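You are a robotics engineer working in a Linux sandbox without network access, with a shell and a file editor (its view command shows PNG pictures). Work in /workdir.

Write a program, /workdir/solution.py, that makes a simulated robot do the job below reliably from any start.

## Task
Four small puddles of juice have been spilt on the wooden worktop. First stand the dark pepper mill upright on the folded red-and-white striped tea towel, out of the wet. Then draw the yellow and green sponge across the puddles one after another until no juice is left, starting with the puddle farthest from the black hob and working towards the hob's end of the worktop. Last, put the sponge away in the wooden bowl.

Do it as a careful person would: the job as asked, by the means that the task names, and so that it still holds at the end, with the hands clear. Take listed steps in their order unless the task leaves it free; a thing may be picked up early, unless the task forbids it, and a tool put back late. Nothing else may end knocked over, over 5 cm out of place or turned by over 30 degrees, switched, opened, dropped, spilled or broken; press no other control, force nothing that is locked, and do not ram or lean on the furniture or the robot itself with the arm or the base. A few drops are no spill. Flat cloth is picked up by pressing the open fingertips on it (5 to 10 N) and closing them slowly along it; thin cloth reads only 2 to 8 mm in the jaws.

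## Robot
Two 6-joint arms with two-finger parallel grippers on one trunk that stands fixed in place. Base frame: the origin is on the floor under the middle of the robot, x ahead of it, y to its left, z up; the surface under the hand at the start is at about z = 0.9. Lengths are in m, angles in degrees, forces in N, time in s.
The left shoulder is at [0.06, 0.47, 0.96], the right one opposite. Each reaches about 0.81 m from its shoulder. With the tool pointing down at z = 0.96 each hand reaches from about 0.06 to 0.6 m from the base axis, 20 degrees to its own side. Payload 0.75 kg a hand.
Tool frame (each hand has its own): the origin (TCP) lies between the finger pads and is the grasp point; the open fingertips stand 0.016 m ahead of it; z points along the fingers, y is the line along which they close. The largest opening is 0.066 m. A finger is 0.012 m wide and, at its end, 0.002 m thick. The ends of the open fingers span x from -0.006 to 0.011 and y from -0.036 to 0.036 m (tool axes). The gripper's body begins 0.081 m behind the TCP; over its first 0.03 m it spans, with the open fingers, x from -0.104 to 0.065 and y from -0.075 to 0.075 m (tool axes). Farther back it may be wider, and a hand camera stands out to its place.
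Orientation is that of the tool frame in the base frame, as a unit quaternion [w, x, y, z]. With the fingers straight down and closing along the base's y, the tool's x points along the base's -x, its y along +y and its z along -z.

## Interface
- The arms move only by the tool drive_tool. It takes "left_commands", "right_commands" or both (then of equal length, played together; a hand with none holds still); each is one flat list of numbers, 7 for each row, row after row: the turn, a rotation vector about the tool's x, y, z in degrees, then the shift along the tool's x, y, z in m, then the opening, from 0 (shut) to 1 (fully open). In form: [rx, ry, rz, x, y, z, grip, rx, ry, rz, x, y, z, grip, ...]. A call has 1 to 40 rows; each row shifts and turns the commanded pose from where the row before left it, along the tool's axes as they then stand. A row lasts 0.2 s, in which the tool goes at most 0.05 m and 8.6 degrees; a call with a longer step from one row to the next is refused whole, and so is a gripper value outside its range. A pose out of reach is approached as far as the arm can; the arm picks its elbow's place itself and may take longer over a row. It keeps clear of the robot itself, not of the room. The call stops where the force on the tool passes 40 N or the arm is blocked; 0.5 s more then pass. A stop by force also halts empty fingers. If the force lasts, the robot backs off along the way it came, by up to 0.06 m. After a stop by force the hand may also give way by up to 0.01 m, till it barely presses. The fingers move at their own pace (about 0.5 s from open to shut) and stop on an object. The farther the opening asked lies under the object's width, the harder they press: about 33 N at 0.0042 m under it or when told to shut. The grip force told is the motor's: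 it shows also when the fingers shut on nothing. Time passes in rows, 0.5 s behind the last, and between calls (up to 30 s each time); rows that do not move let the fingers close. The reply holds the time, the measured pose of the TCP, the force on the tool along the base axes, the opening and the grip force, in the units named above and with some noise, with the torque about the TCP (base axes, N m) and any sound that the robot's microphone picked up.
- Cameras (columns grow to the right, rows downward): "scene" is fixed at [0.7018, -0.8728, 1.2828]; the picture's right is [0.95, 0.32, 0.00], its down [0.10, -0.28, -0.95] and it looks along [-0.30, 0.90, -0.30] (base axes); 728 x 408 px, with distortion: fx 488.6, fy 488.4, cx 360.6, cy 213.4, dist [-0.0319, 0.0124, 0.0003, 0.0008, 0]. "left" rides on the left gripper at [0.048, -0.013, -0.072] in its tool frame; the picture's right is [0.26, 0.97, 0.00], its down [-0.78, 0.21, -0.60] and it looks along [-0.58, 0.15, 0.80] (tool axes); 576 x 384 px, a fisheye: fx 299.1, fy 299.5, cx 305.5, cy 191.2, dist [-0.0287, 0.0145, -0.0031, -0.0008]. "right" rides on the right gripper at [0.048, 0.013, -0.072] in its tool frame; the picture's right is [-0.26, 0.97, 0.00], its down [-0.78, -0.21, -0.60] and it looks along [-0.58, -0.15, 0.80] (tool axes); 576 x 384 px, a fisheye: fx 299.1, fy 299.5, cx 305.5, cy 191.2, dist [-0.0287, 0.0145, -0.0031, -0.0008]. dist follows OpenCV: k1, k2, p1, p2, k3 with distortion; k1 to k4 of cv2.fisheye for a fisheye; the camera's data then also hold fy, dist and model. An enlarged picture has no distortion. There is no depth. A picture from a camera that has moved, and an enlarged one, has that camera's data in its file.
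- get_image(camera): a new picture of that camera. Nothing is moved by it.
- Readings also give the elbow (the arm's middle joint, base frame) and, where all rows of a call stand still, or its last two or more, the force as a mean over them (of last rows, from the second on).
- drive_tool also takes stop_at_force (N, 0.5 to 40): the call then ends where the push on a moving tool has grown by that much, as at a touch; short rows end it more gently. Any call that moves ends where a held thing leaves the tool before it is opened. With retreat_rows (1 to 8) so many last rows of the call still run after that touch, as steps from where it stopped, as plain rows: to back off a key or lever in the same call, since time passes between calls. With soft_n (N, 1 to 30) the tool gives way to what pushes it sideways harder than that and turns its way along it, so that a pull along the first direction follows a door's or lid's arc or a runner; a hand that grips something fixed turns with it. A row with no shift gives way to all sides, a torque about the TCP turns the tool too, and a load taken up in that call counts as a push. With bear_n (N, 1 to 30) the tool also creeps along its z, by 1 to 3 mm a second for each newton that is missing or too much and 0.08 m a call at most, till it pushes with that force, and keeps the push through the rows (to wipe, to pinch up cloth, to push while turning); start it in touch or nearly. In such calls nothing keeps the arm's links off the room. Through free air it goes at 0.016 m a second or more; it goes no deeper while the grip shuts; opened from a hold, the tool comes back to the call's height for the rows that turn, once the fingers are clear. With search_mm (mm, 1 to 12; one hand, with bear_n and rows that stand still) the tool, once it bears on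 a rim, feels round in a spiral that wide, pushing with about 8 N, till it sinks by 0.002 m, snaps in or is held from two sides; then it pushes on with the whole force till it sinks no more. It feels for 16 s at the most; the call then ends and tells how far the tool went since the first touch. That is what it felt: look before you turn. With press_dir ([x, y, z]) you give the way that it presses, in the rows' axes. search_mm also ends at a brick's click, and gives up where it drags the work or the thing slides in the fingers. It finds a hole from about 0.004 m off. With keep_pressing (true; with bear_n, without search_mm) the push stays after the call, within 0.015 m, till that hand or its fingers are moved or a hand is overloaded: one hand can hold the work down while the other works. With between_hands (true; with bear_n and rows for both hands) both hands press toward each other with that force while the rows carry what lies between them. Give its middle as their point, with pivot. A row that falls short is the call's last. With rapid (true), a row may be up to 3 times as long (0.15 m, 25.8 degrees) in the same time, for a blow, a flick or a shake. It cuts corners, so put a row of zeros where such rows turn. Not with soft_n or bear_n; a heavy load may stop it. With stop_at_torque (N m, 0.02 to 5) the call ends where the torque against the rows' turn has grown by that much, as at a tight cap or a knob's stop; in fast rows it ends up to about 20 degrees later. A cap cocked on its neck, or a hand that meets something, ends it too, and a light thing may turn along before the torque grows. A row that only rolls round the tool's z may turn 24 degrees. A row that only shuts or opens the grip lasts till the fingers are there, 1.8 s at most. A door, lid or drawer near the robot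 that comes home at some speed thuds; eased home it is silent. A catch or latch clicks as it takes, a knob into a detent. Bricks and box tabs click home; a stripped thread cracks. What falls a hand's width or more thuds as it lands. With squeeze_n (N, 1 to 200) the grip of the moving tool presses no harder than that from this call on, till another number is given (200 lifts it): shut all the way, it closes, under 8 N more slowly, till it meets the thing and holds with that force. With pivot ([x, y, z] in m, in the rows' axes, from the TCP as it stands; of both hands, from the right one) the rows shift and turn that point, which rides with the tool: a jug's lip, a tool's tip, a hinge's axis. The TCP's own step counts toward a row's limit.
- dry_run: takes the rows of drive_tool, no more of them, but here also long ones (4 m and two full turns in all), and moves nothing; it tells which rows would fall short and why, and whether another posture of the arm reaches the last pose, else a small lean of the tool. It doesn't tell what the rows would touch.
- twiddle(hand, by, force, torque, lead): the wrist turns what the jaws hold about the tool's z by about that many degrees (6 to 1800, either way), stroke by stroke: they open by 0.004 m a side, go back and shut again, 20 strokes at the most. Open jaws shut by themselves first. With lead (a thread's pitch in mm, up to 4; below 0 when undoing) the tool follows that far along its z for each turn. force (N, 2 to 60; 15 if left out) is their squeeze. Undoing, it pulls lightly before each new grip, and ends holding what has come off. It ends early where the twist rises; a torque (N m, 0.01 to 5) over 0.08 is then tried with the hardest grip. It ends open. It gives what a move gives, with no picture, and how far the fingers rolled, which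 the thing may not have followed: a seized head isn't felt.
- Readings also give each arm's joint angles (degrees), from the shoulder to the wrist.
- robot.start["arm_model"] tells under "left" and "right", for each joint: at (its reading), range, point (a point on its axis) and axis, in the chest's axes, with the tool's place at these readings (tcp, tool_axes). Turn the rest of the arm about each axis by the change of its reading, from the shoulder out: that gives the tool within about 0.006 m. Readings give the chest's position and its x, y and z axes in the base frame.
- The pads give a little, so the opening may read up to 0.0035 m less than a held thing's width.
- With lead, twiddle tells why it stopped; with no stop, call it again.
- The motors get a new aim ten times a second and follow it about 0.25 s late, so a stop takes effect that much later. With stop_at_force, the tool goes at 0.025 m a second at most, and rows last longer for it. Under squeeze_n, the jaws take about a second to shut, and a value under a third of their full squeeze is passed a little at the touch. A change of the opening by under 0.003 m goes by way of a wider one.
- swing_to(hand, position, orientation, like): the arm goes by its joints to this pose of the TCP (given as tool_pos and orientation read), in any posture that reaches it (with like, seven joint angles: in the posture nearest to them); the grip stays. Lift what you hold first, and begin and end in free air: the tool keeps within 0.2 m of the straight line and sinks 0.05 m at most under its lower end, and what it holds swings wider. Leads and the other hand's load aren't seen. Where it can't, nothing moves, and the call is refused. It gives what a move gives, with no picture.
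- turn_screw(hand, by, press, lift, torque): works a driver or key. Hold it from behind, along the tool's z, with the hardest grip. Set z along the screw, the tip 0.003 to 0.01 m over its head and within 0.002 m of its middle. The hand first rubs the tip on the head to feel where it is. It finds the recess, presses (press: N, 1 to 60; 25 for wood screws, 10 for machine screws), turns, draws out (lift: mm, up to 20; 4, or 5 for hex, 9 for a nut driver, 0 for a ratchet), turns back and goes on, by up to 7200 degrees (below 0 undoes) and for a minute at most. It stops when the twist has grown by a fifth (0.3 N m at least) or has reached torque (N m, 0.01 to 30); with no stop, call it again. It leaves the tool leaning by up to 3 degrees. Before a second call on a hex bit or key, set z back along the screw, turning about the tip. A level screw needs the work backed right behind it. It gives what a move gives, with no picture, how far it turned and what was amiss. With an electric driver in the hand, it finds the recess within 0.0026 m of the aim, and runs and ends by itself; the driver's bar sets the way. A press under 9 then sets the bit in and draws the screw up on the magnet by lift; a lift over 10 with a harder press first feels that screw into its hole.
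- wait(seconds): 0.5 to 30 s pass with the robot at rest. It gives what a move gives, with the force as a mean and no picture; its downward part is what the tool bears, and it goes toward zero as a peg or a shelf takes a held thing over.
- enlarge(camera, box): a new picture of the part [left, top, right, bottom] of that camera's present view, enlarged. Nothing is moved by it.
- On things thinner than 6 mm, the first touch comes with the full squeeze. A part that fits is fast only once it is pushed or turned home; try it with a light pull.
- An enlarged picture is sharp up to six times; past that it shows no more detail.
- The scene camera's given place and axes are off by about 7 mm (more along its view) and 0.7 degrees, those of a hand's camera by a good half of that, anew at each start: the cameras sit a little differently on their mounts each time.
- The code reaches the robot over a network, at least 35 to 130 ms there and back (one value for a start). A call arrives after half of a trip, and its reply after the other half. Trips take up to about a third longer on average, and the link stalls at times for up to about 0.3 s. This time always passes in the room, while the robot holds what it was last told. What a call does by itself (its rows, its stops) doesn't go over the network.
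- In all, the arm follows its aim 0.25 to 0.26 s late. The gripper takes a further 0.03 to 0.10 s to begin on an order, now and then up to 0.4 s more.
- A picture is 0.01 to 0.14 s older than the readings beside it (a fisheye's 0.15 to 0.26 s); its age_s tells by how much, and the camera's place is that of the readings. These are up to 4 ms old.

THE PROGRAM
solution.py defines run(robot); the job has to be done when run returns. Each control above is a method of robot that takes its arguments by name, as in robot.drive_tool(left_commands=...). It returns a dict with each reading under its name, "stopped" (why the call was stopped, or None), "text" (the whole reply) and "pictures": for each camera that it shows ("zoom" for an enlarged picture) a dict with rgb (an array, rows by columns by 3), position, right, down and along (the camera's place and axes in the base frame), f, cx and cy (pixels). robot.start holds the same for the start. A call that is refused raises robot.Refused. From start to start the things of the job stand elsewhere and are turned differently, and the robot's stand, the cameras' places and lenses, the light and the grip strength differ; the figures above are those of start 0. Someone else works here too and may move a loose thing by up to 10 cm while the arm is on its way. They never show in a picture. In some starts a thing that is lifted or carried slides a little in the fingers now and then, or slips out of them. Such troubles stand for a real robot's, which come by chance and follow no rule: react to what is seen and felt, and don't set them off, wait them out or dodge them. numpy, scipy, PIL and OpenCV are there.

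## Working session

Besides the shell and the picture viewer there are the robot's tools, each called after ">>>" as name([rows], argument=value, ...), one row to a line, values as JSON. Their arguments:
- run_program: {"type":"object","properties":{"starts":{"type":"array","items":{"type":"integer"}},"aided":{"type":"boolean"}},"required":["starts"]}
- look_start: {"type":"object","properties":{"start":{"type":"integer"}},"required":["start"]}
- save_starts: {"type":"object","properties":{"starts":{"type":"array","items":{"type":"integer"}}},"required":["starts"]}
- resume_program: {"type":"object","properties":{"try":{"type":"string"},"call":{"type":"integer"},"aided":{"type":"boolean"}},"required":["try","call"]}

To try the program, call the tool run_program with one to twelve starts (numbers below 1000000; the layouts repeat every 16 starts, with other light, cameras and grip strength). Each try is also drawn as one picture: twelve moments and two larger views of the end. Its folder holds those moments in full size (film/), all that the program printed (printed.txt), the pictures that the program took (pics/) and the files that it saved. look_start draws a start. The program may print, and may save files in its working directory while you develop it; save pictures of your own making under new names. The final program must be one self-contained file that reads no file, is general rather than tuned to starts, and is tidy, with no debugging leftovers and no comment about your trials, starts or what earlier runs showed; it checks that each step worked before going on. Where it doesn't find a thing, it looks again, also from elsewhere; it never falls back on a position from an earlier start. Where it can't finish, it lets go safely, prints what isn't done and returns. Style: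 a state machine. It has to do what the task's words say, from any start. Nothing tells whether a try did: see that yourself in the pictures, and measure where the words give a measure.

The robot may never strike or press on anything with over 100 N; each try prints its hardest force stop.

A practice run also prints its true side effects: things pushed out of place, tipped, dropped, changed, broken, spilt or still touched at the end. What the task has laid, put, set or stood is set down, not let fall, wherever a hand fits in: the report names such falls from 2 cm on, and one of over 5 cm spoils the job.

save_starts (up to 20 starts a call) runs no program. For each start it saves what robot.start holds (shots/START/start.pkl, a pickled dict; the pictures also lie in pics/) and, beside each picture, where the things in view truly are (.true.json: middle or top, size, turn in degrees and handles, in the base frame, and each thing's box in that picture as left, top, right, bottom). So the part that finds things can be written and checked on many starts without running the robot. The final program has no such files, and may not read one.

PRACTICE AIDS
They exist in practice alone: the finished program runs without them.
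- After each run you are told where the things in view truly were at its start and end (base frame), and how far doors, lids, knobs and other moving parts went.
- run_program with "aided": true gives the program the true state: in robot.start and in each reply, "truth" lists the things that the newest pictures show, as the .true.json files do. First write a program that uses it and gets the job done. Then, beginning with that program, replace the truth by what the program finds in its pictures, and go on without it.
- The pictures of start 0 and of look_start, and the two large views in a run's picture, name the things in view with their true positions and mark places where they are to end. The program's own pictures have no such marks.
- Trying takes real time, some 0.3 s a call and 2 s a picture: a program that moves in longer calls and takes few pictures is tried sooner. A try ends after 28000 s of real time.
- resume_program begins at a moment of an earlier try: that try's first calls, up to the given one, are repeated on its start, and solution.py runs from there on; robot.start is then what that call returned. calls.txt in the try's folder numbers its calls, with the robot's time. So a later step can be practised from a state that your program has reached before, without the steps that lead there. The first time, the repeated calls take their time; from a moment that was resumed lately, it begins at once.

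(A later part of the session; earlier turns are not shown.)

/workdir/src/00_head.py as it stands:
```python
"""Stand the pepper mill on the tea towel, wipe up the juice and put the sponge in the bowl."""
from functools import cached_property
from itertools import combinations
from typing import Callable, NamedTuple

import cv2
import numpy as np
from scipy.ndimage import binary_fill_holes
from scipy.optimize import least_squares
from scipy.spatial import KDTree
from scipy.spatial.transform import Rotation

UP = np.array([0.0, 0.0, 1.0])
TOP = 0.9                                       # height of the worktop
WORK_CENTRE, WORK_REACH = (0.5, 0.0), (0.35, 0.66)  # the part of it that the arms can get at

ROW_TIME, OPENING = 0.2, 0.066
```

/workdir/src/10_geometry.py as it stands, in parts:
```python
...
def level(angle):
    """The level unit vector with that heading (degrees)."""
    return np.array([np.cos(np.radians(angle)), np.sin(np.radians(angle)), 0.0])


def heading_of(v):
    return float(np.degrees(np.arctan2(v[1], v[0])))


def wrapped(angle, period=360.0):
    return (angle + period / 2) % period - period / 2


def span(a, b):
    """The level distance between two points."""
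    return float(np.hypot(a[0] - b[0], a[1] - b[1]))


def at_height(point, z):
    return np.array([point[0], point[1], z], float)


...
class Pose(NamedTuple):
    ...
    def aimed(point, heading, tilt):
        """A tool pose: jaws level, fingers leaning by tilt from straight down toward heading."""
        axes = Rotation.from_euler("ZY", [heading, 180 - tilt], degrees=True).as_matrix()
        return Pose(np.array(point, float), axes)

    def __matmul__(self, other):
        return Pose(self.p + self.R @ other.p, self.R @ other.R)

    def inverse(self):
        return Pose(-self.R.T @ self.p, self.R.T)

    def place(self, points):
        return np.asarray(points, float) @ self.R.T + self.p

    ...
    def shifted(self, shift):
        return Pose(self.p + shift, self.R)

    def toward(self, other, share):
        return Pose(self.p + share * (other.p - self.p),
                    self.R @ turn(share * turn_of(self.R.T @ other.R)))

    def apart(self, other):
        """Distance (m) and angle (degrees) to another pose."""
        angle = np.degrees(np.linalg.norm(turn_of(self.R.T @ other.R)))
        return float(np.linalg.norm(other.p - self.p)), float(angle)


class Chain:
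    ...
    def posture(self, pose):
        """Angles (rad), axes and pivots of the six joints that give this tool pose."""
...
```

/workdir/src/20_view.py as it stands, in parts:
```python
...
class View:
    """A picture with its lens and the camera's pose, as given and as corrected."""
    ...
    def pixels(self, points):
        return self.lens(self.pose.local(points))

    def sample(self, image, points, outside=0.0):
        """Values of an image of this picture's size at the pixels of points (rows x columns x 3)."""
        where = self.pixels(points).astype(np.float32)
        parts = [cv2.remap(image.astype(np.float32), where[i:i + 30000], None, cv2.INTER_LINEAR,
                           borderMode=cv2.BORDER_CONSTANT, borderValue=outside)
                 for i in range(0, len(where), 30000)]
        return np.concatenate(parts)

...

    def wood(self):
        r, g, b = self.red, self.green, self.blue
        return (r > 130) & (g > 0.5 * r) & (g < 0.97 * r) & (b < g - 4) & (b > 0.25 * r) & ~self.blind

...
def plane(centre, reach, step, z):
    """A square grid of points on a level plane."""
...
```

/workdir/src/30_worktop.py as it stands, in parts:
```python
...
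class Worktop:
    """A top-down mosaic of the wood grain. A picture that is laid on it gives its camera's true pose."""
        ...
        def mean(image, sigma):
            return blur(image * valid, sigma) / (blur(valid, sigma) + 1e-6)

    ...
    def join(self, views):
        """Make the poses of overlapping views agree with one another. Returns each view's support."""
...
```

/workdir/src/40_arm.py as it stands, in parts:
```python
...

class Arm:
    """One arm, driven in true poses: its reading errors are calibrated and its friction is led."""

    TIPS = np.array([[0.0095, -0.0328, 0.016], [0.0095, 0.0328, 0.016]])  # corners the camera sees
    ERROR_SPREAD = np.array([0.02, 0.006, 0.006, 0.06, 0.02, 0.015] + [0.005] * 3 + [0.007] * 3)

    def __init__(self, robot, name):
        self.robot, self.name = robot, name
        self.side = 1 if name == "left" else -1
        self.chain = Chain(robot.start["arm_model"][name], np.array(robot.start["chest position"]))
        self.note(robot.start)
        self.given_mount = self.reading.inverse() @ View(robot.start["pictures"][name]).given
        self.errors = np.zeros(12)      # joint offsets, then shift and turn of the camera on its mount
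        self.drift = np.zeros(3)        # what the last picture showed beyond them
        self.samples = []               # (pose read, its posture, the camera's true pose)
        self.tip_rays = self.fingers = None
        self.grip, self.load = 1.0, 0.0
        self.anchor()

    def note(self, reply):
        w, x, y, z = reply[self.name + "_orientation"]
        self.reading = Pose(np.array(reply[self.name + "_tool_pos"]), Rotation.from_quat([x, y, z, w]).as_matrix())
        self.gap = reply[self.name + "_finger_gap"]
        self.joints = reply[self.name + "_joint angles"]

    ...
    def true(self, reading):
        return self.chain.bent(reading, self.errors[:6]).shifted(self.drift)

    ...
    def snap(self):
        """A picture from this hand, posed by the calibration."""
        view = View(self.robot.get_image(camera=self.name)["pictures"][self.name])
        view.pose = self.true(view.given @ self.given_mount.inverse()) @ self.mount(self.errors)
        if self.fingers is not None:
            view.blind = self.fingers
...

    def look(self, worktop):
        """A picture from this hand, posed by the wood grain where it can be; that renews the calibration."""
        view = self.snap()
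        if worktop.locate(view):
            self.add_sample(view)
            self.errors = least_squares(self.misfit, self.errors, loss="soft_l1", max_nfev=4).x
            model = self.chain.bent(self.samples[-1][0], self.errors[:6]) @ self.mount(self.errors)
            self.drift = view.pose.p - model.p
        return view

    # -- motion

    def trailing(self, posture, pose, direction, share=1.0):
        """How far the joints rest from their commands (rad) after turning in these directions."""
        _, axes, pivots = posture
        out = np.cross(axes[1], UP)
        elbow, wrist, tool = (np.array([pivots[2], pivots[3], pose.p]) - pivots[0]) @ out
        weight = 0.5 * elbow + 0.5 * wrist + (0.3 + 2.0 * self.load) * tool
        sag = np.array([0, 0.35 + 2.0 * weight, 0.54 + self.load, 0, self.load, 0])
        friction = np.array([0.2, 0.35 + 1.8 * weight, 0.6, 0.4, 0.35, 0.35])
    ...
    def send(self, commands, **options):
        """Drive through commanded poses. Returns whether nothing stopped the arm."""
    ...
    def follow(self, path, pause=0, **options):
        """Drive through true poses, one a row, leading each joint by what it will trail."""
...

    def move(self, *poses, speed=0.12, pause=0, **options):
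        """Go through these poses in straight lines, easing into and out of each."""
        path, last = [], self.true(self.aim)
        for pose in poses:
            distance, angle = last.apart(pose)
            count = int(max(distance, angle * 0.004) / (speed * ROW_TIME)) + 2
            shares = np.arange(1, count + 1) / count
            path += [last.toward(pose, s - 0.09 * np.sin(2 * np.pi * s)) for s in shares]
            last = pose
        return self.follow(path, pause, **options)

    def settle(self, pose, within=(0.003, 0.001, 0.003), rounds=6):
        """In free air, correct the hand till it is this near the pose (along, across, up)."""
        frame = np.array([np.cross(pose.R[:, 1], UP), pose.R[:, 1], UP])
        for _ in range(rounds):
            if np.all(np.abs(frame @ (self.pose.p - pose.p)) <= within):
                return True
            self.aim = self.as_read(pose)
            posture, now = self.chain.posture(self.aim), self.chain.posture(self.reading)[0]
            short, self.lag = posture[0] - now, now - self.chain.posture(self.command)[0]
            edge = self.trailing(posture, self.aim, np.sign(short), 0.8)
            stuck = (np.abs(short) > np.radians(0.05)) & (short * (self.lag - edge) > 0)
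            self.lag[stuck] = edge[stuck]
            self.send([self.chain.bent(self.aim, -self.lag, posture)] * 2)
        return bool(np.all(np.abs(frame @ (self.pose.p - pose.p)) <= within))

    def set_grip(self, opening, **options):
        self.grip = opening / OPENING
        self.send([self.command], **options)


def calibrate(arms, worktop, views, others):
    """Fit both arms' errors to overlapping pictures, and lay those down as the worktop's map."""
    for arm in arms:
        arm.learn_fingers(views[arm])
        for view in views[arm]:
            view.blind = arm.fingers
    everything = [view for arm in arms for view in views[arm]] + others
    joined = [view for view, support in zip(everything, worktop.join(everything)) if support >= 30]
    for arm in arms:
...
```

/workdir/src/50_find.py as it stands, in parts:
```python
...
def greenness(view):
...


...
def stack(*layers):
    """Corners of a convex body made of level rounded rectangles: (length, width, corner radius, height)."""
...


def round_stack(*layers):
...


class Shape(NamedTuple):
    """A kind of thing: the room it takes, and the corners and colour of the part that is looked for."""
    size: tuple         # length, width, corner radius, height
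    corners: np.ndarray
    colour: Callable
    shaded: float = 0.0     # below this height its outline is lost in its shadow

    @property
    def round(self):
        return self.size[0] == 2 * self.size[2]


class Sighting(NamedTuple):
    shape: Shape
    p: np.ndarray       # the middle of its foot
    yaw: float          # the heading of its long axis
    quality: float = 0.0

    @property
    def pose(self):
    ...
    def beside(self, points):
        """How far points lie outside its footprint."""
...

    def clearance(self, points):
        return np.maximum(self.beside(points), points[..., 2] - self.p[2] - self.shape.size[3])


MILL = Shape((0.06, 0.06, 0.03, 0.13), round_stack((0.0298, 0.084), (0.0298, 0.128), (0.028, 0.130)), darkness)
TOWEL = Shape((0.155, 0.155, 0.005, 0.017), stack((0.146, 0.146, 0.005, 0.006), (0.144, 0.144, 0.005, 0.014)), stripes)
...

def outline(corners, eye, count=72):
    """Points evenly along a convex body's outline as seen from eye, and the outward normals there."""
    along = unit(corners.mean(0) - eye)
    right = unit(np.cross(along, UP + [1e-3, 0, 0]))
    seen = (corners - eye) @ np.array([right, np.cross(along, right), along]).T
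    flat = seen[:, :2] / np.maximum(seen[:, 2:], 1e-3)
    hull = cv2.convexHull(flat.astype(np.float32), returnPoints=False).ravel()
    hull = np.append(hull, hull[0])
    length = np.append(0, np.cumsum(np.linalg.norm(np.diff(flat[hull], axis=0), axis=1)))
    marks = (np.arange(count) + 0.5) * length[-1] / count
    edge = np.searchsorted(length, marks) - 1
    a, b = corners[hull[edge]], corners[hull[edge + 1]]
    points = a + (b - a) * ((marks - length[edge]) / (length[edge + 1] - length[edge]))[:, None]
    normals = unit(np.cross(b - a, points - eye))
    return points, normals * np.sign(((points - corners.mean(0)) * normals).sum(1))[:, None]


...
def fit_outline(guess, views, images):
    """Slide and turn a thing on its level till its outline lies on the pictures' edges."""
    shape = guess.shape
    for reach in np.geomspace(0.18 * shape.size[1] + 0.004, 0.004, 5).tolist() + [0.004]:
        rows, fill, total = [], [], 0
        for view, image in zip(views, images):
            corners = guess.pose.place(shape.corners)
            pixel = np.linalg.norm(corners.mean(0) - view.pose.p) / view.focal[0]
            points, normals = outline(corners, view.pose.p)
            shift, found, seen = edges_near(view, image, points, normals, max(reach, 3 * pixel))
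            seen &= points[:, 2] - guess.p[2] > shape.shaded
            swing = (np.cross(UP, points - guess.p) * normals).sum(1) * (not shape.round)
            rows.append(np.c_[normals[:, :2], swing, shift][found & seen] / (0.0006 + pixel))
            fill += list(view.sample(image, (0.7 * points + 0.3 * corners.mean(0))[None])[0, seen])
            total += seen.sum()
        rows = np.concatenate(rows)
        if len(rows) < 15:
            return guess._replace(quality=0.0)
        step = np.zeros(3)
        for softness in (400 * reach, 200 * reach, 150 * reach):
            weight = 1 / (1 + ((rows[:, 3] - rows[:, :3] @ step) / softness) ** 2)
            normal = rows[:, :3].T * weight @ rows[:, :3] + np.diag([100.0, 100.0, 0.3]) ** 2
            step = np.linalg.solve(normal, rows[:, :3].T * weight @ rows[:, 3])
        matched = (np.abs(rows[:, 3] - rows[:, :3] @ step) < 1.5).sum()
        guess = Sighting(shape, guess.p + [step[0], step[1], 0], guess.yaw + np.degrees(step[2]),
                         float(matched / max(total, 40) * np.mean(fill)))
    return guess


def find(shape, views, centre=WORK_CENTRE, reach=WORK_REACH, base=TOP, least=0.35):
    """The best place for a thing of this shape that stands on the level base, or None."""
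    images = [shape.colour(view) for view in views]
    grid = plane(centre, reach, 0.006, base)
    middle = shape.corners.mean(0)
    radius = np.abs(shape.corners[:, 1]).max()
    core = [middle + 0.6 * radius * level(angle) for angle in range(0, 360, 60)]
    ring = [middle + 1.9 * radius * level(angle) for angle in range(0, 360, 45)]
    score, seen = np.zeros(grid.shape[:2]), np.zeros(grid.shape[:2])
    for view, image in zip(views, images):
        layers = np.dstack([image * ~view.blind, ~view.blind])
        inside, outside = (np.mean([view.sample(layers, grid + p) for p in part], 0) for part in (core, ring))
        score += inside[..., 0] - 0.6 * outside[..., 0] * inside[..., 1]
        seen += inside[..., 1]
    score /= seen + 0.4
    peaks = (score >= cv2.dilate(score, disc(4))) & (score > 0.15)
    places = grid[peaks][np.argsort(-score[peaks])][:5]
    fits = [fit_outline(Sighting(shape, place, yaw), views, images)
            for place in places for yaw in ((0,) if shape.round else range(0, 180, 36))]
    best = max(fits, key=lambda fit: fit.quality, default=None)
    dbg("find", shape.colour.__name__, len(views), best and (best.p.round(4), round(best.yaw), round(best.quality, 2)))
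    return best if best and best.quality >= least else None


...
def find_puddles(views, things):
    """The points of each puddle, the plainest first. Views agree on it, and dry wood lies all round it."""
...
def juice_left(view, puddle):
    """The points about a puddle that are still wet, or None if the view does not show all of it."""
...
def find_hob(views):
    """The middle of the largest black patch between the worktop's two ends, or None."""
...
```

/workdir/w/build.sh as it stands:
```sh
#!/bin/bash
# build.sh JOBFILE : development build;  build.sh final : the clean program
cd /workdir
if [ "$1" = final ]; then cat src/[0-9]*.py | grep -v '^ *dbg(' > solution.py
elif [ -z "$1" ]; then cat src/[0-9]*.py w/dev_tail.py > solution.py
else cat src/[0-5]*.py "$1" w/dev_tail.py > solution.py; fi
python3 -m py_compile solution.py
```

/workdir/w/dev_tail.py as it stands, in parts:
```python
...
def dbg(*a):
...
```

```bash
cd /workdir && python3 - <<'E'
s=open('src/50_find.py').read()
s=s.replace("    size: tuple         # length","    name: str\n    size: tuple         # length")
a=s.index("MILL = Shape(");b=s.index("def outline(")
s=s[:a]+'''MILL = Shape("pepper mill", (0.06, 0.06, 0.03, 0.13),
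             round_stack((0.0298, 0.084), (0.0298, 0.128), (0.028, 0.130)), darkness)
TOWEL = Shape("tea towel", (0.155, 0.155, 0.005, 0.017),
              stack((0.146, 0.146, 0.005, 0.006), (0.144, 0.144, 0.005, 0.014)), stripes)
SPONGE = Shape("sponge", (0.09, 0.06, 0.008, 0.032),
               stack((0.089, 0.059, 0.008, 0.026), (0.089, 0.059, 0.008, 0.032)), greenness)
BOWL = Shape("bowl", (0.15, 0.15, 0.075, 0.062),
             round_stack((0.035, 0.0), (0.055, 0.015), (0.068, 0.038), (0.073, 0.061)), brownness, 0.05)


'''+s[b:]
s=s.replace('dbg("find", shape.colour.__name__,','dbg("find", shape.name,')
s=s.replace('''    @property
    def round(self):''','''    @property
    def height(self):
        return self.size[3]

    @property
    def round(self):''').replace("self.p[2] - self.shape.size[3]","self.p[2] - self.shape.height")
open('src/50_find.py','w').write(s)

s=open('src/10_geometry.py').read()
s=s.replace('''    def __matmul__(self, other):''','''    @property
    def heading(self):
        return heading_of(np.cross(self.R[:, 1], UP))

    @property
    def tilt(self):
        return float(np.degrees(np.arctan2(self.R[:, 2] @ level(self.heading), -self.R[2, 2])))

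    def drawn_back(self, back, up):
        return self.shifted(up * UP - back * level(self.heading))

    def __matmul__(self, other):''')
open('src/10_geometry.py','w').write(s)

s=open('src/20_view.py').read()
s=s.replace('''    def wood(self):''','''    def hide(self, points, radii):
        """Disregard what lies behind these balls."""
        mask = self.blind.astype(np.uint8)
        sizes = radii / np.linalg.norm(points - self.pose.p, axis=1) * self.focal[0]
        for (u, v), size in zip(self.pixels(points).tolist(), sizes):
            cv2.circle(mask, (round(u), round(v)), int(min(size, 400)), 1, -1)
        self.blind = mask > 0

    def box(self, point, radius):
        """The part of the picture that shows this much around a point."""
        rows, columns = self.blind.shape
        half = radius / np.linalg.norm(point - self.pose.p) * self.focal[0] * np.array([1, rows / columns])
        half = np.minimum(half, [columns / 2, rows / 2])
        middle = np.clip(self.pixels(point), half, [columns, rows] - half)
        return np.r_[middle - half, middle + half].astype(int).tolist()

    def wood(self):''')
open('src/20_view.py','w').write(s)

s=open('src/40_arm.py').read()
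s=s.replace('''class Arm:
''','''class Setback(Exception):
    """A step did not work out."""


def wires(*lines):
    """Points along these lines in the tool's frame and along their mirror images in the other finger."""
    points = np.concatenate([np.linspace(a, b, 5) for line in lines for a, b in zip(line, line[1:])])
    return np.concatenate([points, points * [1, -1, 1]])


class Arm:
''')
s=s.replace('''    ERROR_SPREAD =''','''    HAND = wires([(0.011, 0.036, 0.016), (0.02, 0.06, -0.04), (0.025, 0.072, -0.081), (0.025, 0, -0.081)],
                 [(-0.006, 0.036, 0.016), (-0.025, 0.05, -0.06), (-0.025, 0.072, -0.081), (-0.025, 0, -0.081)],
                 [(0.025, 0.072, -0.081), (0.025, 0.072, -0.111), (0.03, 0.03, -0.12), (0.03, 0.03, -0.2)],
                 [(0.03, 0.01, -0.1), (0.065, 0.02, -0.095), (0.065, 0.02, -0.075)],
                 [(-0.025, 0.025, -0.11), (-0.13, 0.025, -0.09)])
    LINK_RADIUS = 0.03
    ERROR_SPREAD =''')
s=s.replace('''        self.grip, self.load = 1.0, 0.0
''','''        self.grip, self.load = 1.0, 0.0
        self.held = self.hold = None    # the shape in the fingers, and its pose in the tool's frame
''')
s=s.replace('''        self.joints =''','''        self.squeeze = reply[self.name + "_grasp_force"]
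        self.joints =''')
s=s.replace('''        self.gap = reply[self.name + "_finger_gap"]''','''        self.gap = reply[self.name + "_finger_gap"]''')
s=s.replace('''    # -- motion
''','''    # -- room to move

    def body(self, pose):
        """Balls that outline the arm and what it holds: their middles and radii."""
        shoulder, _, elbow, wrist = self.chain.posture(pose)[2][:4]
        links = np.concatenate([np.linspace(shoulder, elbow, 10), np.linspace(elbow, wrist, 10)])
        points = [links, pose.place(self.HAND)]
        if self.held:
            points.append((pose @ self.hold).place(stack((*self.held.size[:3], 0.0))))
        points = np.concatenate(points)
        return points, self.LINK_RADIUS * (np.arange(len(points)) < len(links))

    def strain(self, pose):
        """0 in an easy posture, 1 at the edge of the reach or of a joint, or near a straight wrist."""
        stretch = self.chain.stretch(pose)
        roll, bend = np.degrees(np.abs(self.chain.posture(pose)[0][3:5]))
        return max(0.0, (stretch - 0.53) / 0.058, (0.25 - stretch) / 0.07,
                   (30 - bend) / 17, (bend - 105) / 15, (roll - 95) / 45)

    def risk(self, pose, things):
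        """The strain, or if that is worse the nearness to things: 1 at a finger's width."""
        points, radii = self.body(pose)
        room = min((thing.clearance(points) - radii).min() for thing in things) if things else 1.0
        return max(self.strain(pose), (0.022 - room) / 0.012)

    def eased(self, pose):
        """The pose, steepened and drawn in as far as an easy posture asks for."""
        inward = -level(heading_of(self.chain.wrist(pose) - self.chain.shoulder))
        options = [Pose.aimed(pose.p + back * inward, pose.heading, max(pose.tilt - steeper, 0))
                   for back, steeper in sorted(product(np.arange(0, 0.25, 0.015), range(0, 40, 6)),
                                               key=lambda change: change[0] + 0.003 * change[1])]
        return next((option for option in options if self.strain(option) < 0.75), pose)

    def route(self, goal, things):
        """The lowest way to a pose that keeps clear of things and of awkward postures."""
        start = self.true(self.aim)
        allowed = max(1.0, self.risk(start, things), self.risk(goal, things))

        def raised(pose, z):
            return self.eased(Pose.aimed(at_height(pose.p, max(z, pose.p[2])), pose.heading, min(pose.tilt, 35)))

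        def excess(way):
            return sum(max(0.0, self.risk(a.toward(b, share), things) - allowed - 0.05)
                       for a, b in zip([start] + way, way) for share in np.linspace(0, 1, 14))

        ways = [[goal]] + [[raised(start, z), raised(goal, z), goal] for z in (0.97, 1.01, 1.06, 1.11, 1.17)]
        return min(ways, key=excess)

    # -- motion
''')
a=s.index("    def move(self");b=s.index("    def settle(")
s=s[:a]+'''    def line(self, poses, speed):
        """Poses, one a row, on straight lines through these, easing into and out of each."""
        path, last = [], self.true(self.aim)
        for pose in poses:
            distance, angle = last.apart(pose)
            count = int(max(distance, angle * 0.004) / (speed * ROW_TIME)) + 2
            shares = np.arange(1, count + 1) / count
            path += [last.toward(pose, s - 0.09 * np.sin(2 * np.pi * s)) for s in shares]
            last = pose
        return path

    def move(self, *poses, speed=0.12, pause=0):
        """Go through these poses. Friction alone can stop a stretched arm, so it is tried once more, slowly."""
        for pose in poses:
            for pace in (speed, speed / 2):
                arrived = self.follow(self.line([pose], pace), pause * (pose is poses[-1]))
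                if self.held and not self.gripping:
                    raise Setback(f"the {self.held.name} slipped out of the fingers")
                if arrived:
                    break
            else:
                raise Setback(f"the {self.name} arm was stopped")

    def set_down(self, pose, deepest=0.024):
        """Sink in small steps from just above this pose till what is held stands. Returns whether it does."""
        offsets = []
        for depth in np.arange(-0.018, deepest, 0.003):
            self.move(pose.shifted(-depth * UP), speed=0.04)
            offsets.append(self.pose.p[2] - pose.p[2] + depth)
            dbg("down", depth, offsets[-1])
            if offsets[-1] > min(offsets) + 0.0045:
                return True
        return False

'''+s[b:]
s=s.replace('''        frame = np.array([np.cross(pose.R[:, 1], UP), pose.R[:, 1], UP])
''','''        frame = np.array([level(pose.heading), pose.R[:, 1], UP])
''')
a=s.index("    def set_grip(");b=s.index("def calibrate(")
s=s[:a]+'''    def set_grip(self, opening):
        self.grip = opening / OPENING
        for _ in range(2):
            if self.send([self.command]):
                break

    @property
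    def gripping(self):
        return self.squeeze > 2.0 and self.gap > 0.025

    def take(self, thing, opening, load):
        """Close on a thing. Returns whether it is held."""
        self.set_grip(opening)
        dbg("took", self.gap, self.squeeze)
        if self.gripping:
            self.held, self.hold, self.load = thing.shape, self.pose.inverse() @ thing.pose, load
        return self.gripping

    def let_go(self):
        self.held, self.load = None, 0.0
        if self.grip < 1:
            self.set_grip(OPENING)


'''+s[b:]
open('src/40_arm.py','w').write(s)
s=open('src/00_head.py').read()
s=s.replace("from functools","from collections import Counter\nfrom functools").replace("import combinations","import combinations, product")
open('src/00_head.py','w').write(s)
E
cat > src/55_plan.py <<'E'
# ---------------------------------------------------------------- choosing poses

MILL_GRIP_HEIGHT = 0.063    # on the jar, under the head that turns
SPONGE_GRIP_HEIGHT = 0.028
PRESSING_HEIGHT = 0.0445    # the fingertips dent the sponge's top


def cheapest(options):
    return min(options, key=lambda option: option[0])


def bearing(arm, point):
    return heading_of(point - arm.chain.shoulder)


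def vantage(arm, target, swing=0.0, farthest=0.42):
    """A high pose on the arm's own side from which its camera sees the target between the fingers."""
    out = np.clip(span(target, arm.chain.shoulder) - 0.3, 0.24, farthest)
    point = at_height(arm.chain.shoulder + out * level(bearing(arm, target) + swing), TOP + 0.25)
    point[0] = max(point[0], 0.22)
    tilt = np.degrees(np.arctan2(span(point, target) + 0.07, 0.3)) - 26
    return arm.eased(Pose.aimed(point, heading_of(target - point), np.clip(tilt, 0, 35)))


def plan_mill_grip(arm, mill, things):
    def option(swing, tilt):
        heading = bearing(arm, mill.p) + swing
        pose = Pose.aimed(mill.p + MILL_GRIP_HEIGHT * UP - 0.001 * level(heading), heading, tilt)
        return max(arm.risk(pose, things), 0.6) + abs(swing) / 200 + tilt / 100, pose

    return cheapest(option(swing, tilt) for swing in range(-20, 21, 10) for tilt in (42, 48, 54))[1]


def plan_mill_place(arm, towel, things):
    def option(swing):
        point = towel.p + (TOWEL.height + MILL_GRIP_HEIGHT) * UP
        pose = Pose.aimed(point, bearing(arm, towel.p) + swing, arm.hold.inverse().tilt)
        return max(arm.risk(pose, things), 0.6) + abs(swing) / 200, pose

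    return cheapest(option(swing) for swing in range(-60, 61, 10))[1]


def sponge_grips(arm, sponge, wiping_reach):
    """Cost and pose of each way to hold the sponge across its width, given how far it has to be put out."""
    radial = bearing(arm, sponge.p)
    along = radial + wrapped(sponge.yaw - radial, 180)
    for tilt, offset in product((38, 46, 54), (0.008, 0.015, 0.022)):
        pose = Pose.aimed(sponge.p + SPONGE_GRIP_HEIGHT * UP - offset * level(along), along, tilt)
        outmost = at_height(arm.chain.shoulder + (wiping_reach - offset - 0.032) * level(0), pose.p[2])
        wiping = (arm.chain.stretch(Pose.aimed(outmost, 0, tilt)) - 0.53) / 0.058
        yield max(wiping, 0.3) + tilt / 100 + 8 * offset, pose


def plan_sponge_grip(arm, sponge, things, wiping_reach):
    """The risk of the best grip, and its pose."""
    def option(cost, pose):
        risk = arm.risk(pose, things)
        return cost + max(risk, 0.5), risk, pose

    return cheapest(option(*grip) for grip in sponge_grips(arm, sponge, wiping_reach))[1:]


def plan_shove(arms, wiper, sponge, things, juice, wiping_reach):
    """How to drag and twist the sponge by its top to where the wiper can grip it: arm, first and last pose."""
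    goals = []
    for shift in plane((0, 0), 0.09, 0.03, 0.0).reshape(-1, 3):
        way = sponge.p + np.linspace(0.3, 1, 4)[:, None] * shift
        room = min([thing.beside(way).min() for thing in things] + [span(a, b) - 0.03 for a in way for b in juice])
        if room > 0.065 or not shift.any():
            for swing in (-20, 0, 20):
                twist = wrapped(bearing(wiper, sponge.p + shift) + swing - sponge.yaw, 180)
                for part in (twist, twist / 2):
                    goal = sponge._replace(p=sponge.p + shift, yaw=sponge.yaw + part)
                    risk = wiper.risk(cheapest(sponge_grips(wiper, goal, wiping_reach))[1], things)
                    goals.append((max(risk, 0.5) + 3 * np.linalg.norm(shift) + abs(part) / 500, goal))
    options = []
    for arm, swing, tilt, offset in product(arms, range(-40, 41, 10), (50, 57, 64), (0.008, 0.02)):
        heading = bearing(arm, sponge.p) + swing
        first = Pose.aimed(sponge.p + PRESSING_HEIGHT * UP - offset * level(heading), heading, tilt)
        first_risk = arm.risk(first, things)
        if first_risk < 1:
            hold = sponge.pose.inverse() @ first
            for cost, goal in sorted(goals, key=lambda entry: entry[0])[:40]:
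                last = goal.pose @ hold
                risk = max(first_risk, *(arm.risk(first.toward(last, share), things) for share in (0.5, 1)))
                if risk < 1:
                    cost += 0.6 * max(risk, 0.5) + 10 * offset + tilt / 500 + 0.6 * (arm is not wiper)
                    options.append((cost, arm, first, last))
    if not options:
        raise Setback("the sponge is out of reach")
    return cheapest(options)[1:]


def plan_stroke(arm, juice, later, things):
    """The ends of a sideways stroke that covers this juice and spares the later puddles."""
    middle = at_height(juice.mean(0), TOP)
    later = np.concatenate([juice[:0], *later])
    tool = arm.hold.inverse()

    def end(foot, heading, side):
        """The farthest place to one side that the sponge may go to."""
        for run in (0.055, 0.04, 0.025, 0.01, -0.005):
            sponge = Sighting(SPONGE, foot + side * run * level(heading + 90), heading)
            pose = sponge.pose @ tool
            risk = arm.risk(pose, things)
            spared = sponge.beside(later).min(initial=1.0) > 0.004
            if spared and risk < max(1.0, arm.strain(pose) + 1e-6) and risk < 1.15:
                break
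        return run, risk + 0.5 * (not spared), pose

    def option(swing, back):
        heading = bearing(arm, middle) + swing
        foot = middle - back * level(heading)
        margin = SPONGE.size[0] / 2 - np.abs((juice - foot) @ level(heading)).max()
        (run_a, risk_a, a), (run_b, risk_b, b) = end(foot, heading, 1), end(foot, heading, -1)
        cost = (max(risk_a, risk_b, 0.5) + 40 * max(0.016 - margin, 0) - 4 * (run_a + run_b)
                + 20 * max(0.06 - run_a - run_b, 0) + abs(heading - arm.pose.heading) / 300)
        return (cost, a, b, margin, run_a, run_b) if run_a >= run_b else (cost, b, a, margin, run_a, run_b)

    best = cheapest(option(swing, back) for swing in range(-50, 51, 10) for back in (0, 0.006, 0.012, 0.018))
    dbg("stroke", best[0], best[3:], best[1].heading, arm.chain.stretch(best[1]), arm.chain.stretch(best[2]))
    return best[1:3]


def plan_release(arm, bowl):
    """The lowest pose that has the sponge in the bowl's middle and the open hand clear of its wall."""
    wall = np.linspace((0.055, 0.015), (0.073, 0.06), 12)
    held_tilt = arm.hold.inverse().tilt

    def option(swing, steeper, z):
        pose = Pose.aimed(at_height(bowl.p, z), bearing(arm, bowl.p) + swing, held_tilt - steeper)
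        middle = (pose @ arm.hold).place(SPONGE.height / 2 * UP)
        pose = pose.shifted(at_height(bowl.p - middle, 0))
        hand = pose.place(arm.HAND) - bowl.p
        room = KDTree(wall).query(np.c_[np.hypot(hand[:, 0], hand[:, 1]), hand[:, 2]])[0].min()
        return (max(arm.strain(pose), 0.6, (0.02 - room) / 0.011) + 25 * (z - TOP)
                + steeper / 100 + abs(swing) / 300), pose

    return cheapest(option(swing, steeper, TOP + z) for swing in range(-40, 41, 20)
                    for steeper in (0, 8, 16, 24) for z in np.arange(0.048, 0.09, 0.004))[1]


E
cat > src/60_job.py <<'E'
# ---------------------------------------------------------------- the job

class Job:
    """The state machine. Each state does one step, checks it and returns the next state."""

    SURVEY = [((0.26, 0.52, 1.17), 0, 8), ((0.30, 0.37, 1.16), 0, 3), ((0.38, 0.22, 1.13), -15, 12),
              ((0.38, 0.05, 1.08), -25, 24), ((0.33, -0.03, 1.08), -70, 35)]    # for the left hand
    PUDDLES = 4
    PATIENCE = 14       # visits to one state

    def __init__(self, robot):
        self.robot = robot
        self.arms = self.left, self.right = Arm(robot, "left"), Arm(robot, "right")
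        self.worktop = Worktop()
        self.scene_fix = None       # from the scene camera's given pose to its true one
        self.things = {}            # the last sighting of each, by name
        self.puddles = None         # those still to wipe, in their order
        self.remnant = None         # what a stroke has left of the first
        self.strokes = 0            # over it, since the sponge was gripped
        self.plan = None
        self.mill_done = self.sponge_done = False
        self.visits = Counter()

    def run(self):
        state = self.choose
        while state:
            self.visits[state] += 1
            if self.visits[state] > self.PATIENCE and state != self.choose:
                state = self.give_up
            dbg("==", state.__name__)
            try:
                state = state()
            except (Setback, self.robot.Refused) as setback:
                print(f"{state.__name__}: {setback}")
                state = None if state == self.give_up else self.recover
        self.report()

    def report(self):
        undone = [text for done, text in ((self.mill_done, "the pepper mill is not on the towel"),
                                          (self.puddles == [], "not all juice is wiped up"),
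                                          (self.sponge_done, "the sponge is not in the bowl")) if not done]
        print("Not done: " + "; ".join(undone) + "." if undone else "Done.")

    # -- seeing

    def thing(self, shape):
        return self.things[shape.name]

    def obstacles(self, *but):
        skipped = [shape.name for shape in (*but, self.left.held, self.right.held) if shape]
        return [thing for name, thing in self.things.items() if name not in skipped]

    def without_arms(self, view, arms):
        for arm in arms:
            points, radii = arm.body(arm.pose)
            view.hide(points, radii + 0.014)
        return view

    def hand_view(self, arm):
        return self.without_arms(arm.look(self.worktop), [other for other in self.arms if other is not arm])

    def scene_view(self):
        view = View(self.robot.get_image(camera="scene")["pictures"]["scene"])
        view.pose = self.scene_fix @ view.given
        return self.without_arms(view, self.arms)

    def close_up(self, camera, view, point, radius):
        zoom = View(self.robot.enlarge(camera=camera, box=view.box(point, radius))["pictures"]["zoom"])
        zoom.pose = view.pose @ view.given.inverse() @ zoom.given
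        return zoom

    def sight(self, shape, views, reach=0.16):
        """Find a thing near where it was last seen. Returns how far off it is, or None."""
        last, towel = self.thing(shape), self.thing(TOWEL)
        found = find(shape, views, last.p, reach, last.p[2])
        if found and shape is not TOWEL:
            base = TOP + TOWEL.height * (towel.beside(found.p) < 0)
            if base != found.p[2]:
                found = find(shape, views, found.p, 0.06, base)
        if not found:
            return None
        twist = wrapped(found.yaw - last.yaw, 180)
        self.things[shape.name] = found._replace(yaw=last.yaw + twist)
        return span(found.p, last.p) + abs(twist) / 1000 * (shape is SPONGE)

    def look_for(self, shape, *arms):
        """Find a thing afresh with these hands and the scene camera, if need be from other sides."""
        views = []
        for swing, reach in ((0, 0.16), (20, 0.25), (-20, 0.5)):
            for arm in arms:
                self.travel(arm, vantage(arm, self.thing(shape).p, swing * arm.side))
                views.append(self.hand_view(arm))
            shift = self.sight(shape, views + [self.scene_view()], reach)
            if shift is not None:
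                return shift
        raise Setback(f"the {shape.name} is not to be seen")

    def seen_in_place(self, arm, shape, tolerance):
        """Look from where the hand is. Returns whether the thing still is where the plan has it."""
        shift = self.sight(shape, [self.hand_view(arm)])
        if shift is None or shift > tolerance:
            self.back_off(arm)
        if shift is None:
            self.look_for(shape, arm)
        return shift is not None and shift <= tolerance

    # -- moving

    def travel(self, arm, pose, speed=0.16):
        if max(np.divide(arm.true(arm.aim).apart(pose), (0.002, 1))) > 1:
            arm.move(*arm.route(pose, self.obstacles()), speed=speed, pause=2)

    def survey_pose(self, arm, index, shift=0.0):
        (x, y, z), heading, tilt = self.SURVEY[index]
        return Pose.aimed((x + shift, arm.side * y, z + shift), arm.side * heading, tilt)

    def park(self, arm):
        self.travel(arm, self.survey_pose(arm, 0), 0.2)

    def back_off(self, arm):
        """Draw the empty hand out along its fingers from what is between or under them."""
        pose = arm.true(arm.aim)
        if pose.p[2] < TOP + 0.13:
            arm.move(pose.shifted(-0.075 * pose.R[:, 2]), speed=0.06)

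    def wiping_reach(self):
        return max([span(puddle.mean(0), self.right.chain.shoulder) + 0.025 for puddle in self.puddles], default=0.6)

    # -- states

    def choose(self):
        if self.puddles is None:
            return self.survey
        if not self.mill_done:
            return self.carry_mill if self.left.held else self.approach_mill
        if self.sponge_done:
            return self.finish
        if not self.right.held:
            return self.approach_sponge
        return self.wipe if self.puddles else self.stow_sponge

    def survey(self):
        """Look over the worktop with both hands, calibrate them on its grain and find everything."""
        shift = (0.0, -0.03, 0.02)[(self.visits[self.survey] - 1) % 3]
        for arm in self.arms:
            self.park(arm)
        scene, views = View(self.robot.get_image(camera="scene")["pictures"]["scene"]), {}
        for arm in self.arms:
            views[arm] = []
            for index in range(len(self.SURVEY)):
                arm.move(self.survey_pose(arm, index, shift), pause=2)
                views[arm].append(arm.snap())
            self.park(arm)
        self.worktop = Worktop()
        if not calibrate(self.arms, self.worktop, views, [scene]):
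            raise Setback("the pictures of the worktop do not fit together")
        self.scene_fix = scene.pose @ scene.given.inverse()
        views = views[self.left] + views[self.right]
        for shape in (MILL, TOWEL, SPONGE, BOWL):
            found = find(shape, views + [scene])
            if not found:
                raise Setback(f"the {shape.name} is not to be seen")
            self.things[shape.name] = found
        puddles, hob = find_puddles(views, self.obstacles())[:self.PUDDLES], find_hob(views)
        if len(puddles) < self.PUDDLES or hob is None:
            raise Setback("the puddles or the hob are not to be seen")
        self.puddles = sorted(puddles, key=lambda puddle: -span(puddle.mean(0), hob))
        return self.choose

    def approach_mill(self):
        self.park(self.right)
        self.plan = plan_mill_grip(self.left, self.thing(MILL), self.obstacles(MILL))
        self.travel(self.left, self.left.eased(self.plan.drawn_back(0.125, 0.085)))
        return self.grip_mill if self.seen_in_place(self.left, MILL, 0.015) else self.approach_mill

    def grip_mill(self):
        arm = self.left

        def grip():
            return Pose(at_height(self.thing(MILL).p, self.plan.p[2]), self.plan.R)

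        arm.move(grip().drawn_back(0.062, 0.025), speed=0.08, pause=2)
        if not self.seen_in_place(arm, MILL, 0.012):
            return self.approach_mill
        arm.move(grip().drawn_back(0.042, 0.012), speed=0.05)
        arm.settle(grip().drawn_back(0.042, 0.012))
        arm.move(grip(), speed=0.04, pause=1)
        dbg("at", (arm.pose.p - grip().p) * 1000)
        if not arm.take(self.thing(MILL), 0.0, 0.15) or arm.gap < 0.05:
            arm.let_go()
            raise Setback("the grip missed the pepper mill")
        dbg(peek(self, arm, "pepper mill"))
        return self.carry_mill

    def carry_mill(self):
        arm = self.left
        carrying = TOP + MILL_GRIP_HEIGHT + TOWEL.height + 0.024
        arm.move(Pose(at_height(arm.pose.p, carrying), arm.true(arm.aim).R), speed=0.05)
        dbg(peek(self, arm, "pepper mill"))
        for _ in range(4):
            self.plan = plan_mill_place(arm, self.thing(TOWEL), self.obstacles(TOWEL))
            arm.move(Pose(at_height(self.plan.p, carrying), self.plan.R), speed=0.07)
            dbg(peek(self, arm, "pepper mill"))
            if self.look_for(TOWEL, self.right) < 0.025:
                return self.place_mill
        raise Setback("the towel is not seen in one place")

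    def place_mill(self):
        arm = self.left
        if not arm.set_down(self.plan):
            raise Setback("the pepper mill did not touch down")
        dbg(peek(self, arm, "pepper mill"))
        self.things[MILL.name] = Sighting(MILL, at_height(arm.pose.p, TOP + TOWEL.height), 0.0)
        arm.let_go()
        arm.move(arm.true(arm.aim).drawn_back(0.05, 0.025), speed=0.05)
        arm.move(arm.eased(Pose.aimed(arm.pose.drawn_back(0.02, 0.1).p, arm.pose.heading, 25)), pause=2)
        return self.check_mill

    def check_mill(self):
        views = [self.hand_view(self.left), self.hand_view(self.right), self.scene_view()]
        self.sight(TOWEL, views)
        if self.sight(MILL, views) is None:
            self.look_for(MILL, *self.arms)
        self.mill_done = self.thing(TOWEL).beside(self.thing(MILL).p) < -0.04
        return self.choose

    def approach_sponge(self):
        """Plan a grip, or a shove if the sponge lies badly for one, and look at it from near by."""
        sponge, things = self.thing(SPONGE), self.obstacles(SPONGE)
        risk, first = plan_sponge_grip(self.right, sponge, things, self.wiping_reach())
        arm, last = self.right, None
        if risk > 0.9:
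            juice = [puddle.mean(0) for puddle in self.puddles]
            arm, first, last = plan_shove(self.arms, self.right, sponge, things, juice, self.wiping_reach())
        dbg("plan", risk, arm.name, first.p, first.heading, first.tilt, last and (last.p.round(3), last.heading))
        self.plan = arm, sponge.pose.inverse() @ first, last
        self.park(self.left if arm is self.right else self.right)
        self.travel(arm, arm.eased(Pose.aimed(at_height(first.drawn_back(0.08, 0).p, TOP + 0.135),
                                              first.heading, min(first.tilt, 38))))
        if not self.seen_in_place(arm, SPONGE, 0.012):
            return self.approach_sponge
        return self.shove_sponge if last else self.grip_sponge

    def shove_sponge(self):
        arm, hold, last = self.plan
        arm.move((self.thing(SPONGE).pose @ hold).drawn_back(0.045, 0.04), speed=0.08, pause=2)
        if not self.seen_in_place(arm, SPONGE, 0.012):
            return self.approach_sponge
        first = self.thing(SPONGE).pose @ hold
        arm.set_grip(0.042)
        arm.move(first.drawn_back(0.005, 0.02), first, last, last.drawn_back(0, 0.02), speed=0.05)
        foot = last @ hold.inverse()
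        self.things[SPONGE.name] = Sighting(SPONGE, at_height(foot.p, TOP), heading_of(foot.R[:, 0]))
        arm.let_go()
        arm.move(arm.eased(Pose.aimed(last.drawn_back(0.08, 0.09).p, last.heading, 38)), pause=2)
        if self.sight(SPONGE, [self.hand_view(arm)]) is None:
            self.look_for(SPONGE, arm)
        return self.approach_sponge

    def grip_sponge(self):
        arm, hold, _ = self.plan
        arm.move((self.thing(SPONGE).pose @ hold).drawn_back(0.045, 0.05), speed=0.08, pause=2)
        if not self.seen_in_place(arm, SPONGE, 0.01):
            return self.approach_sponge
        grip = self.plan = self.thing(SPONGE).pose @ hold
        arm.move(grip.drawn_back(0.01, 0.03), speed=0.05)
        arm.settle(grip.drawn_back(0.01, 0.03))
        arm.move(grip, speed=0.04, pause=1)
        dbg("at", (arm.pose.p - grip.p) * 1000)
        if not arm.take(self.thing(SPONGE), 0.044, 0.01):
            raise Setback("the grip missed the sponge")
        arm.move(grip.drawn_back(0.005, 0.025), speed=0.05)
        dbg(peek(self, arm, "sponge"))
        self.strokes = 0
        return self.choose

    def wipe(self):
        """Draw the sponge to and fro across the first puddle, then take it out of the way."""
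        arm = self.right
        juice = self.puddles[0] if self.remnant is None else self.remnant
        start, end = plan_stroke(arm, juice, self.puddles[1:], self.obstacles())
        press = -(0.005 + 0.004 * self.strokes) * UP
        self.travel(arm, start.drawn_back(0.005, 0.022), 0.1)
        self.strokes += 1
        arm.move(start.shifted(press), end.shifted(press), speed=0.05)
        dbg("pressed", (arm.pose.p - end.p) * 1000, peek(self, arm, "sponge"))
        arm.move(start.shifted(press), start.drawn_back(0.005, 0.025), speed=0.05)
        self.travel(arm, arm.eased(start.drawn_back(0.11, 0.035)), 0.1)
        return self.check_puddle

    def check_puddle(self):
        middle = self.puddles[0].mean(0)
        for swing in (0, 20, -20):
            self.travel(self.left, vantage(self.left, middle, swing, 0.3))
            left = juice_left(self.close_up("left", self.hand_view(self.left), middle, 0.09), self.puddles[0])
            if left is not None:
                break
        else:
            left = juice_left(self.close_up("scene", self.scene_view(), middle, 0.09), self.puddles[0])
        dbg("left", left if left is None else len(left))
        if left is not None and len(left) == 0:
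            self.puddles, self.remnant, self.strokes = self.puddles[1:], None, 0
            return self.choose
        self.remnant = left
        return self.wipe if self.strokes < 2 else self.regrip_sponge

    def regrip_sponge(self):
        """Lay the sponge back where it was taken from, to grip it afresh."""
        arm = self.right
        self.travel(arm, self.plan.drawn_back(0.005, 0.025), 0.1)
        arm.move(self.plan, speed=0.04)
        arm.let_go()
        self.back_off(arm)
        return self.approach_sponge

    def stow_sponge(self):
        arm = self.right
        self.look_for(BOWL, self.left)
        for _ in range(4):
            release = plan_release(arm, self.thing(BOWL))
            above = Pose(at_height(release.p, TOP + BOWL.height + 0.062), release.R)
            self.travel(arm, above.drawn_back(0.1, 0), 0.1)
            if self.look_for(BOWL, self.left) < 0.012:
                break
        else:
            raise Setback("the bowl is not seen in one place")
        release = plan_release(arm, self.thing(BOWL))
        dbg("release", release.p, release.heading, release.tilt)
        arm.move(Pose(at_height(release.p, above.p[2]), release.R), speed=0.08)
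        arm.move(release, speed=0.04, pause=1)
        dbg(peek(self, arm, "sponge"))
        arm.let_go()
        dbg(peek(self, arm, "sponge"))
        arm.move(release.drawn_back(0.01, 0.05), speed=0.05)
        self.things[SPONGE.name] = Sighting(SPONGE, self.thing(BOWL).p, release.heading)
        return self.check_sponge

    def check_sponge(self):
        """Seen from above, the sponge's green has to lie within the bowl."""
        arm, bowl = self.right, self.thing(BOWL)
        heading = bearing(arm, bowl.p)
        self.travel(arm, arm.eased(Pose.aimed(bowl.p + 0.2 * UP - 0.04 * level(heading), heading, 10)))
        view = self.hand_view(arm)
        grid = plane(bowl.p, 0.07, 0.002, TOP + 0.04)
        green = (view.sample(greenness(view) * ~view.blind, grid) > 0.5) & (bowl.beside(grid) < -0.005)
        dbg("green", green.sum() * 4)
        self.sponge_done = green.sum() * 0.002 ** 2 > 0.4 * SPONGE.size[0] * SPONGE.size[1]
        if not self.sponge_done:
            self.look_for(SPONGE, *self.arms)
        return self.choose

    def finish(self):
        for arm in self.arms:
            self.park(arm)

    def recover(self):
        """Free the hands that hold nothing, and find out where a lost thing has got to."""
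        for arm in self.arms:
            if not (arm.held and arm.gripping):
                lost = arm.held
                if lost:
                    foot = (arm.pose @ arm.hold).p
                    self.things[lost.name] = self.thing(lost)._replace(p=at_height(foot, TOP))
                arm.let_go()
                self.back_off(arm)
                if lost:
                    self.look_for(lost, arm)
        return self.choose

    def give_up(self):
        for arm in self.arms:
            if arm.held:
                standing = arm.pose.p[2] - (arm.pose @ arm.hold).p[2] + TOP
                arm.set_down(Pose(at_height(arm.pose.p, standing), arm.pose.R))
            arm.let_go()
            self.back_off(arm)
            self.park(arm)


def run(robot):
    Job(robot).run()
E
cat >> w/dev_tail.py <<'E'
def peek(job, arm, name):
    if not job.robot.start.get("truth"): return ""
    job.robot.get_image(camera=arm.name)
    t = (job.robot.truth or {}).get(name)
    return t and {k: v for k, v in t.items() if k not in ("box", "name", "size")}, arm.pose.p.round(4), arm.gap, arm.squeeze
E
w/build.sh
```

```text
(no output)
```

>>> run_program(starts=[13], aided=true)

```text
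start 13: the program ran to its end; ended at 533 s after 293 calls; force stops 1, the hardest at 40 N; side effects: none; picture: runs/010_start13/film.png
truly, at the start (base frame, m): pepper mill middle [0.632, 0.272, 0.937], turned -40.0 degrees; folded tea towel middle [0.385, 0.37, 0.908], turned -49.0 degrees; sponge middle [0.617, 0.036, 0.916]; wooden bowl middle [0.635, -0.222, 0.931], turned -81.0 degrees; kitchen scale tare button middle [0.584, -0.525, 0.919], slid to -0.0 (shut 0.0, open 0.002); ramekin middle [0.62, -0.66, 0.923], turned -90.0 degrees; kitchen scale middle [0.67, -0.47, 0.909], turned -90.0 degrees
truly, at the end (base frame, m): pepper mill middle [0.386, 0.367, 0.954], turned -37.0 degrees; folded tea towel middle [0.385, 0.37, 0.908], turned -49.0 degrees; sponge middle [0.42, 0.23, 0.916]; wooden bowl middle [0.635, -0.222, 0.931], turned -81.0 degrees; head of the pepper mill middle [0.386, 0.367, 1.021], turned to -0.0 degrees (shut 0.0, open 360.0); top of the pepper mill middle [0.386, 0.367, 0.989], turned -37.0 degrees; kitchen scale tare button middle [0.584, -0.525, 0.919], slid to -0.0 (shut 0.0, open 0.002)
truly, parts that move: kitchen scale tare button slides from 0 (shut) to 2 (open) mm: -0 at the start, -0 to -0 on the way, -0 at the end; head of the pepper mill turns from 0 (shut) to 360 (open) degrees: 0 at the start, 0 to 0 on the way, -0 at the end
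grip_sponge: the sponge slipped out of the fingers
grip_sponge: the sponge slipped out of the fingers
grip_sponge: the sponge slipped out of the fingers
wipe: the sponge slipped out of the fingers
Not done: not all juice is wiped up; the sponge is not in the bowl.
```

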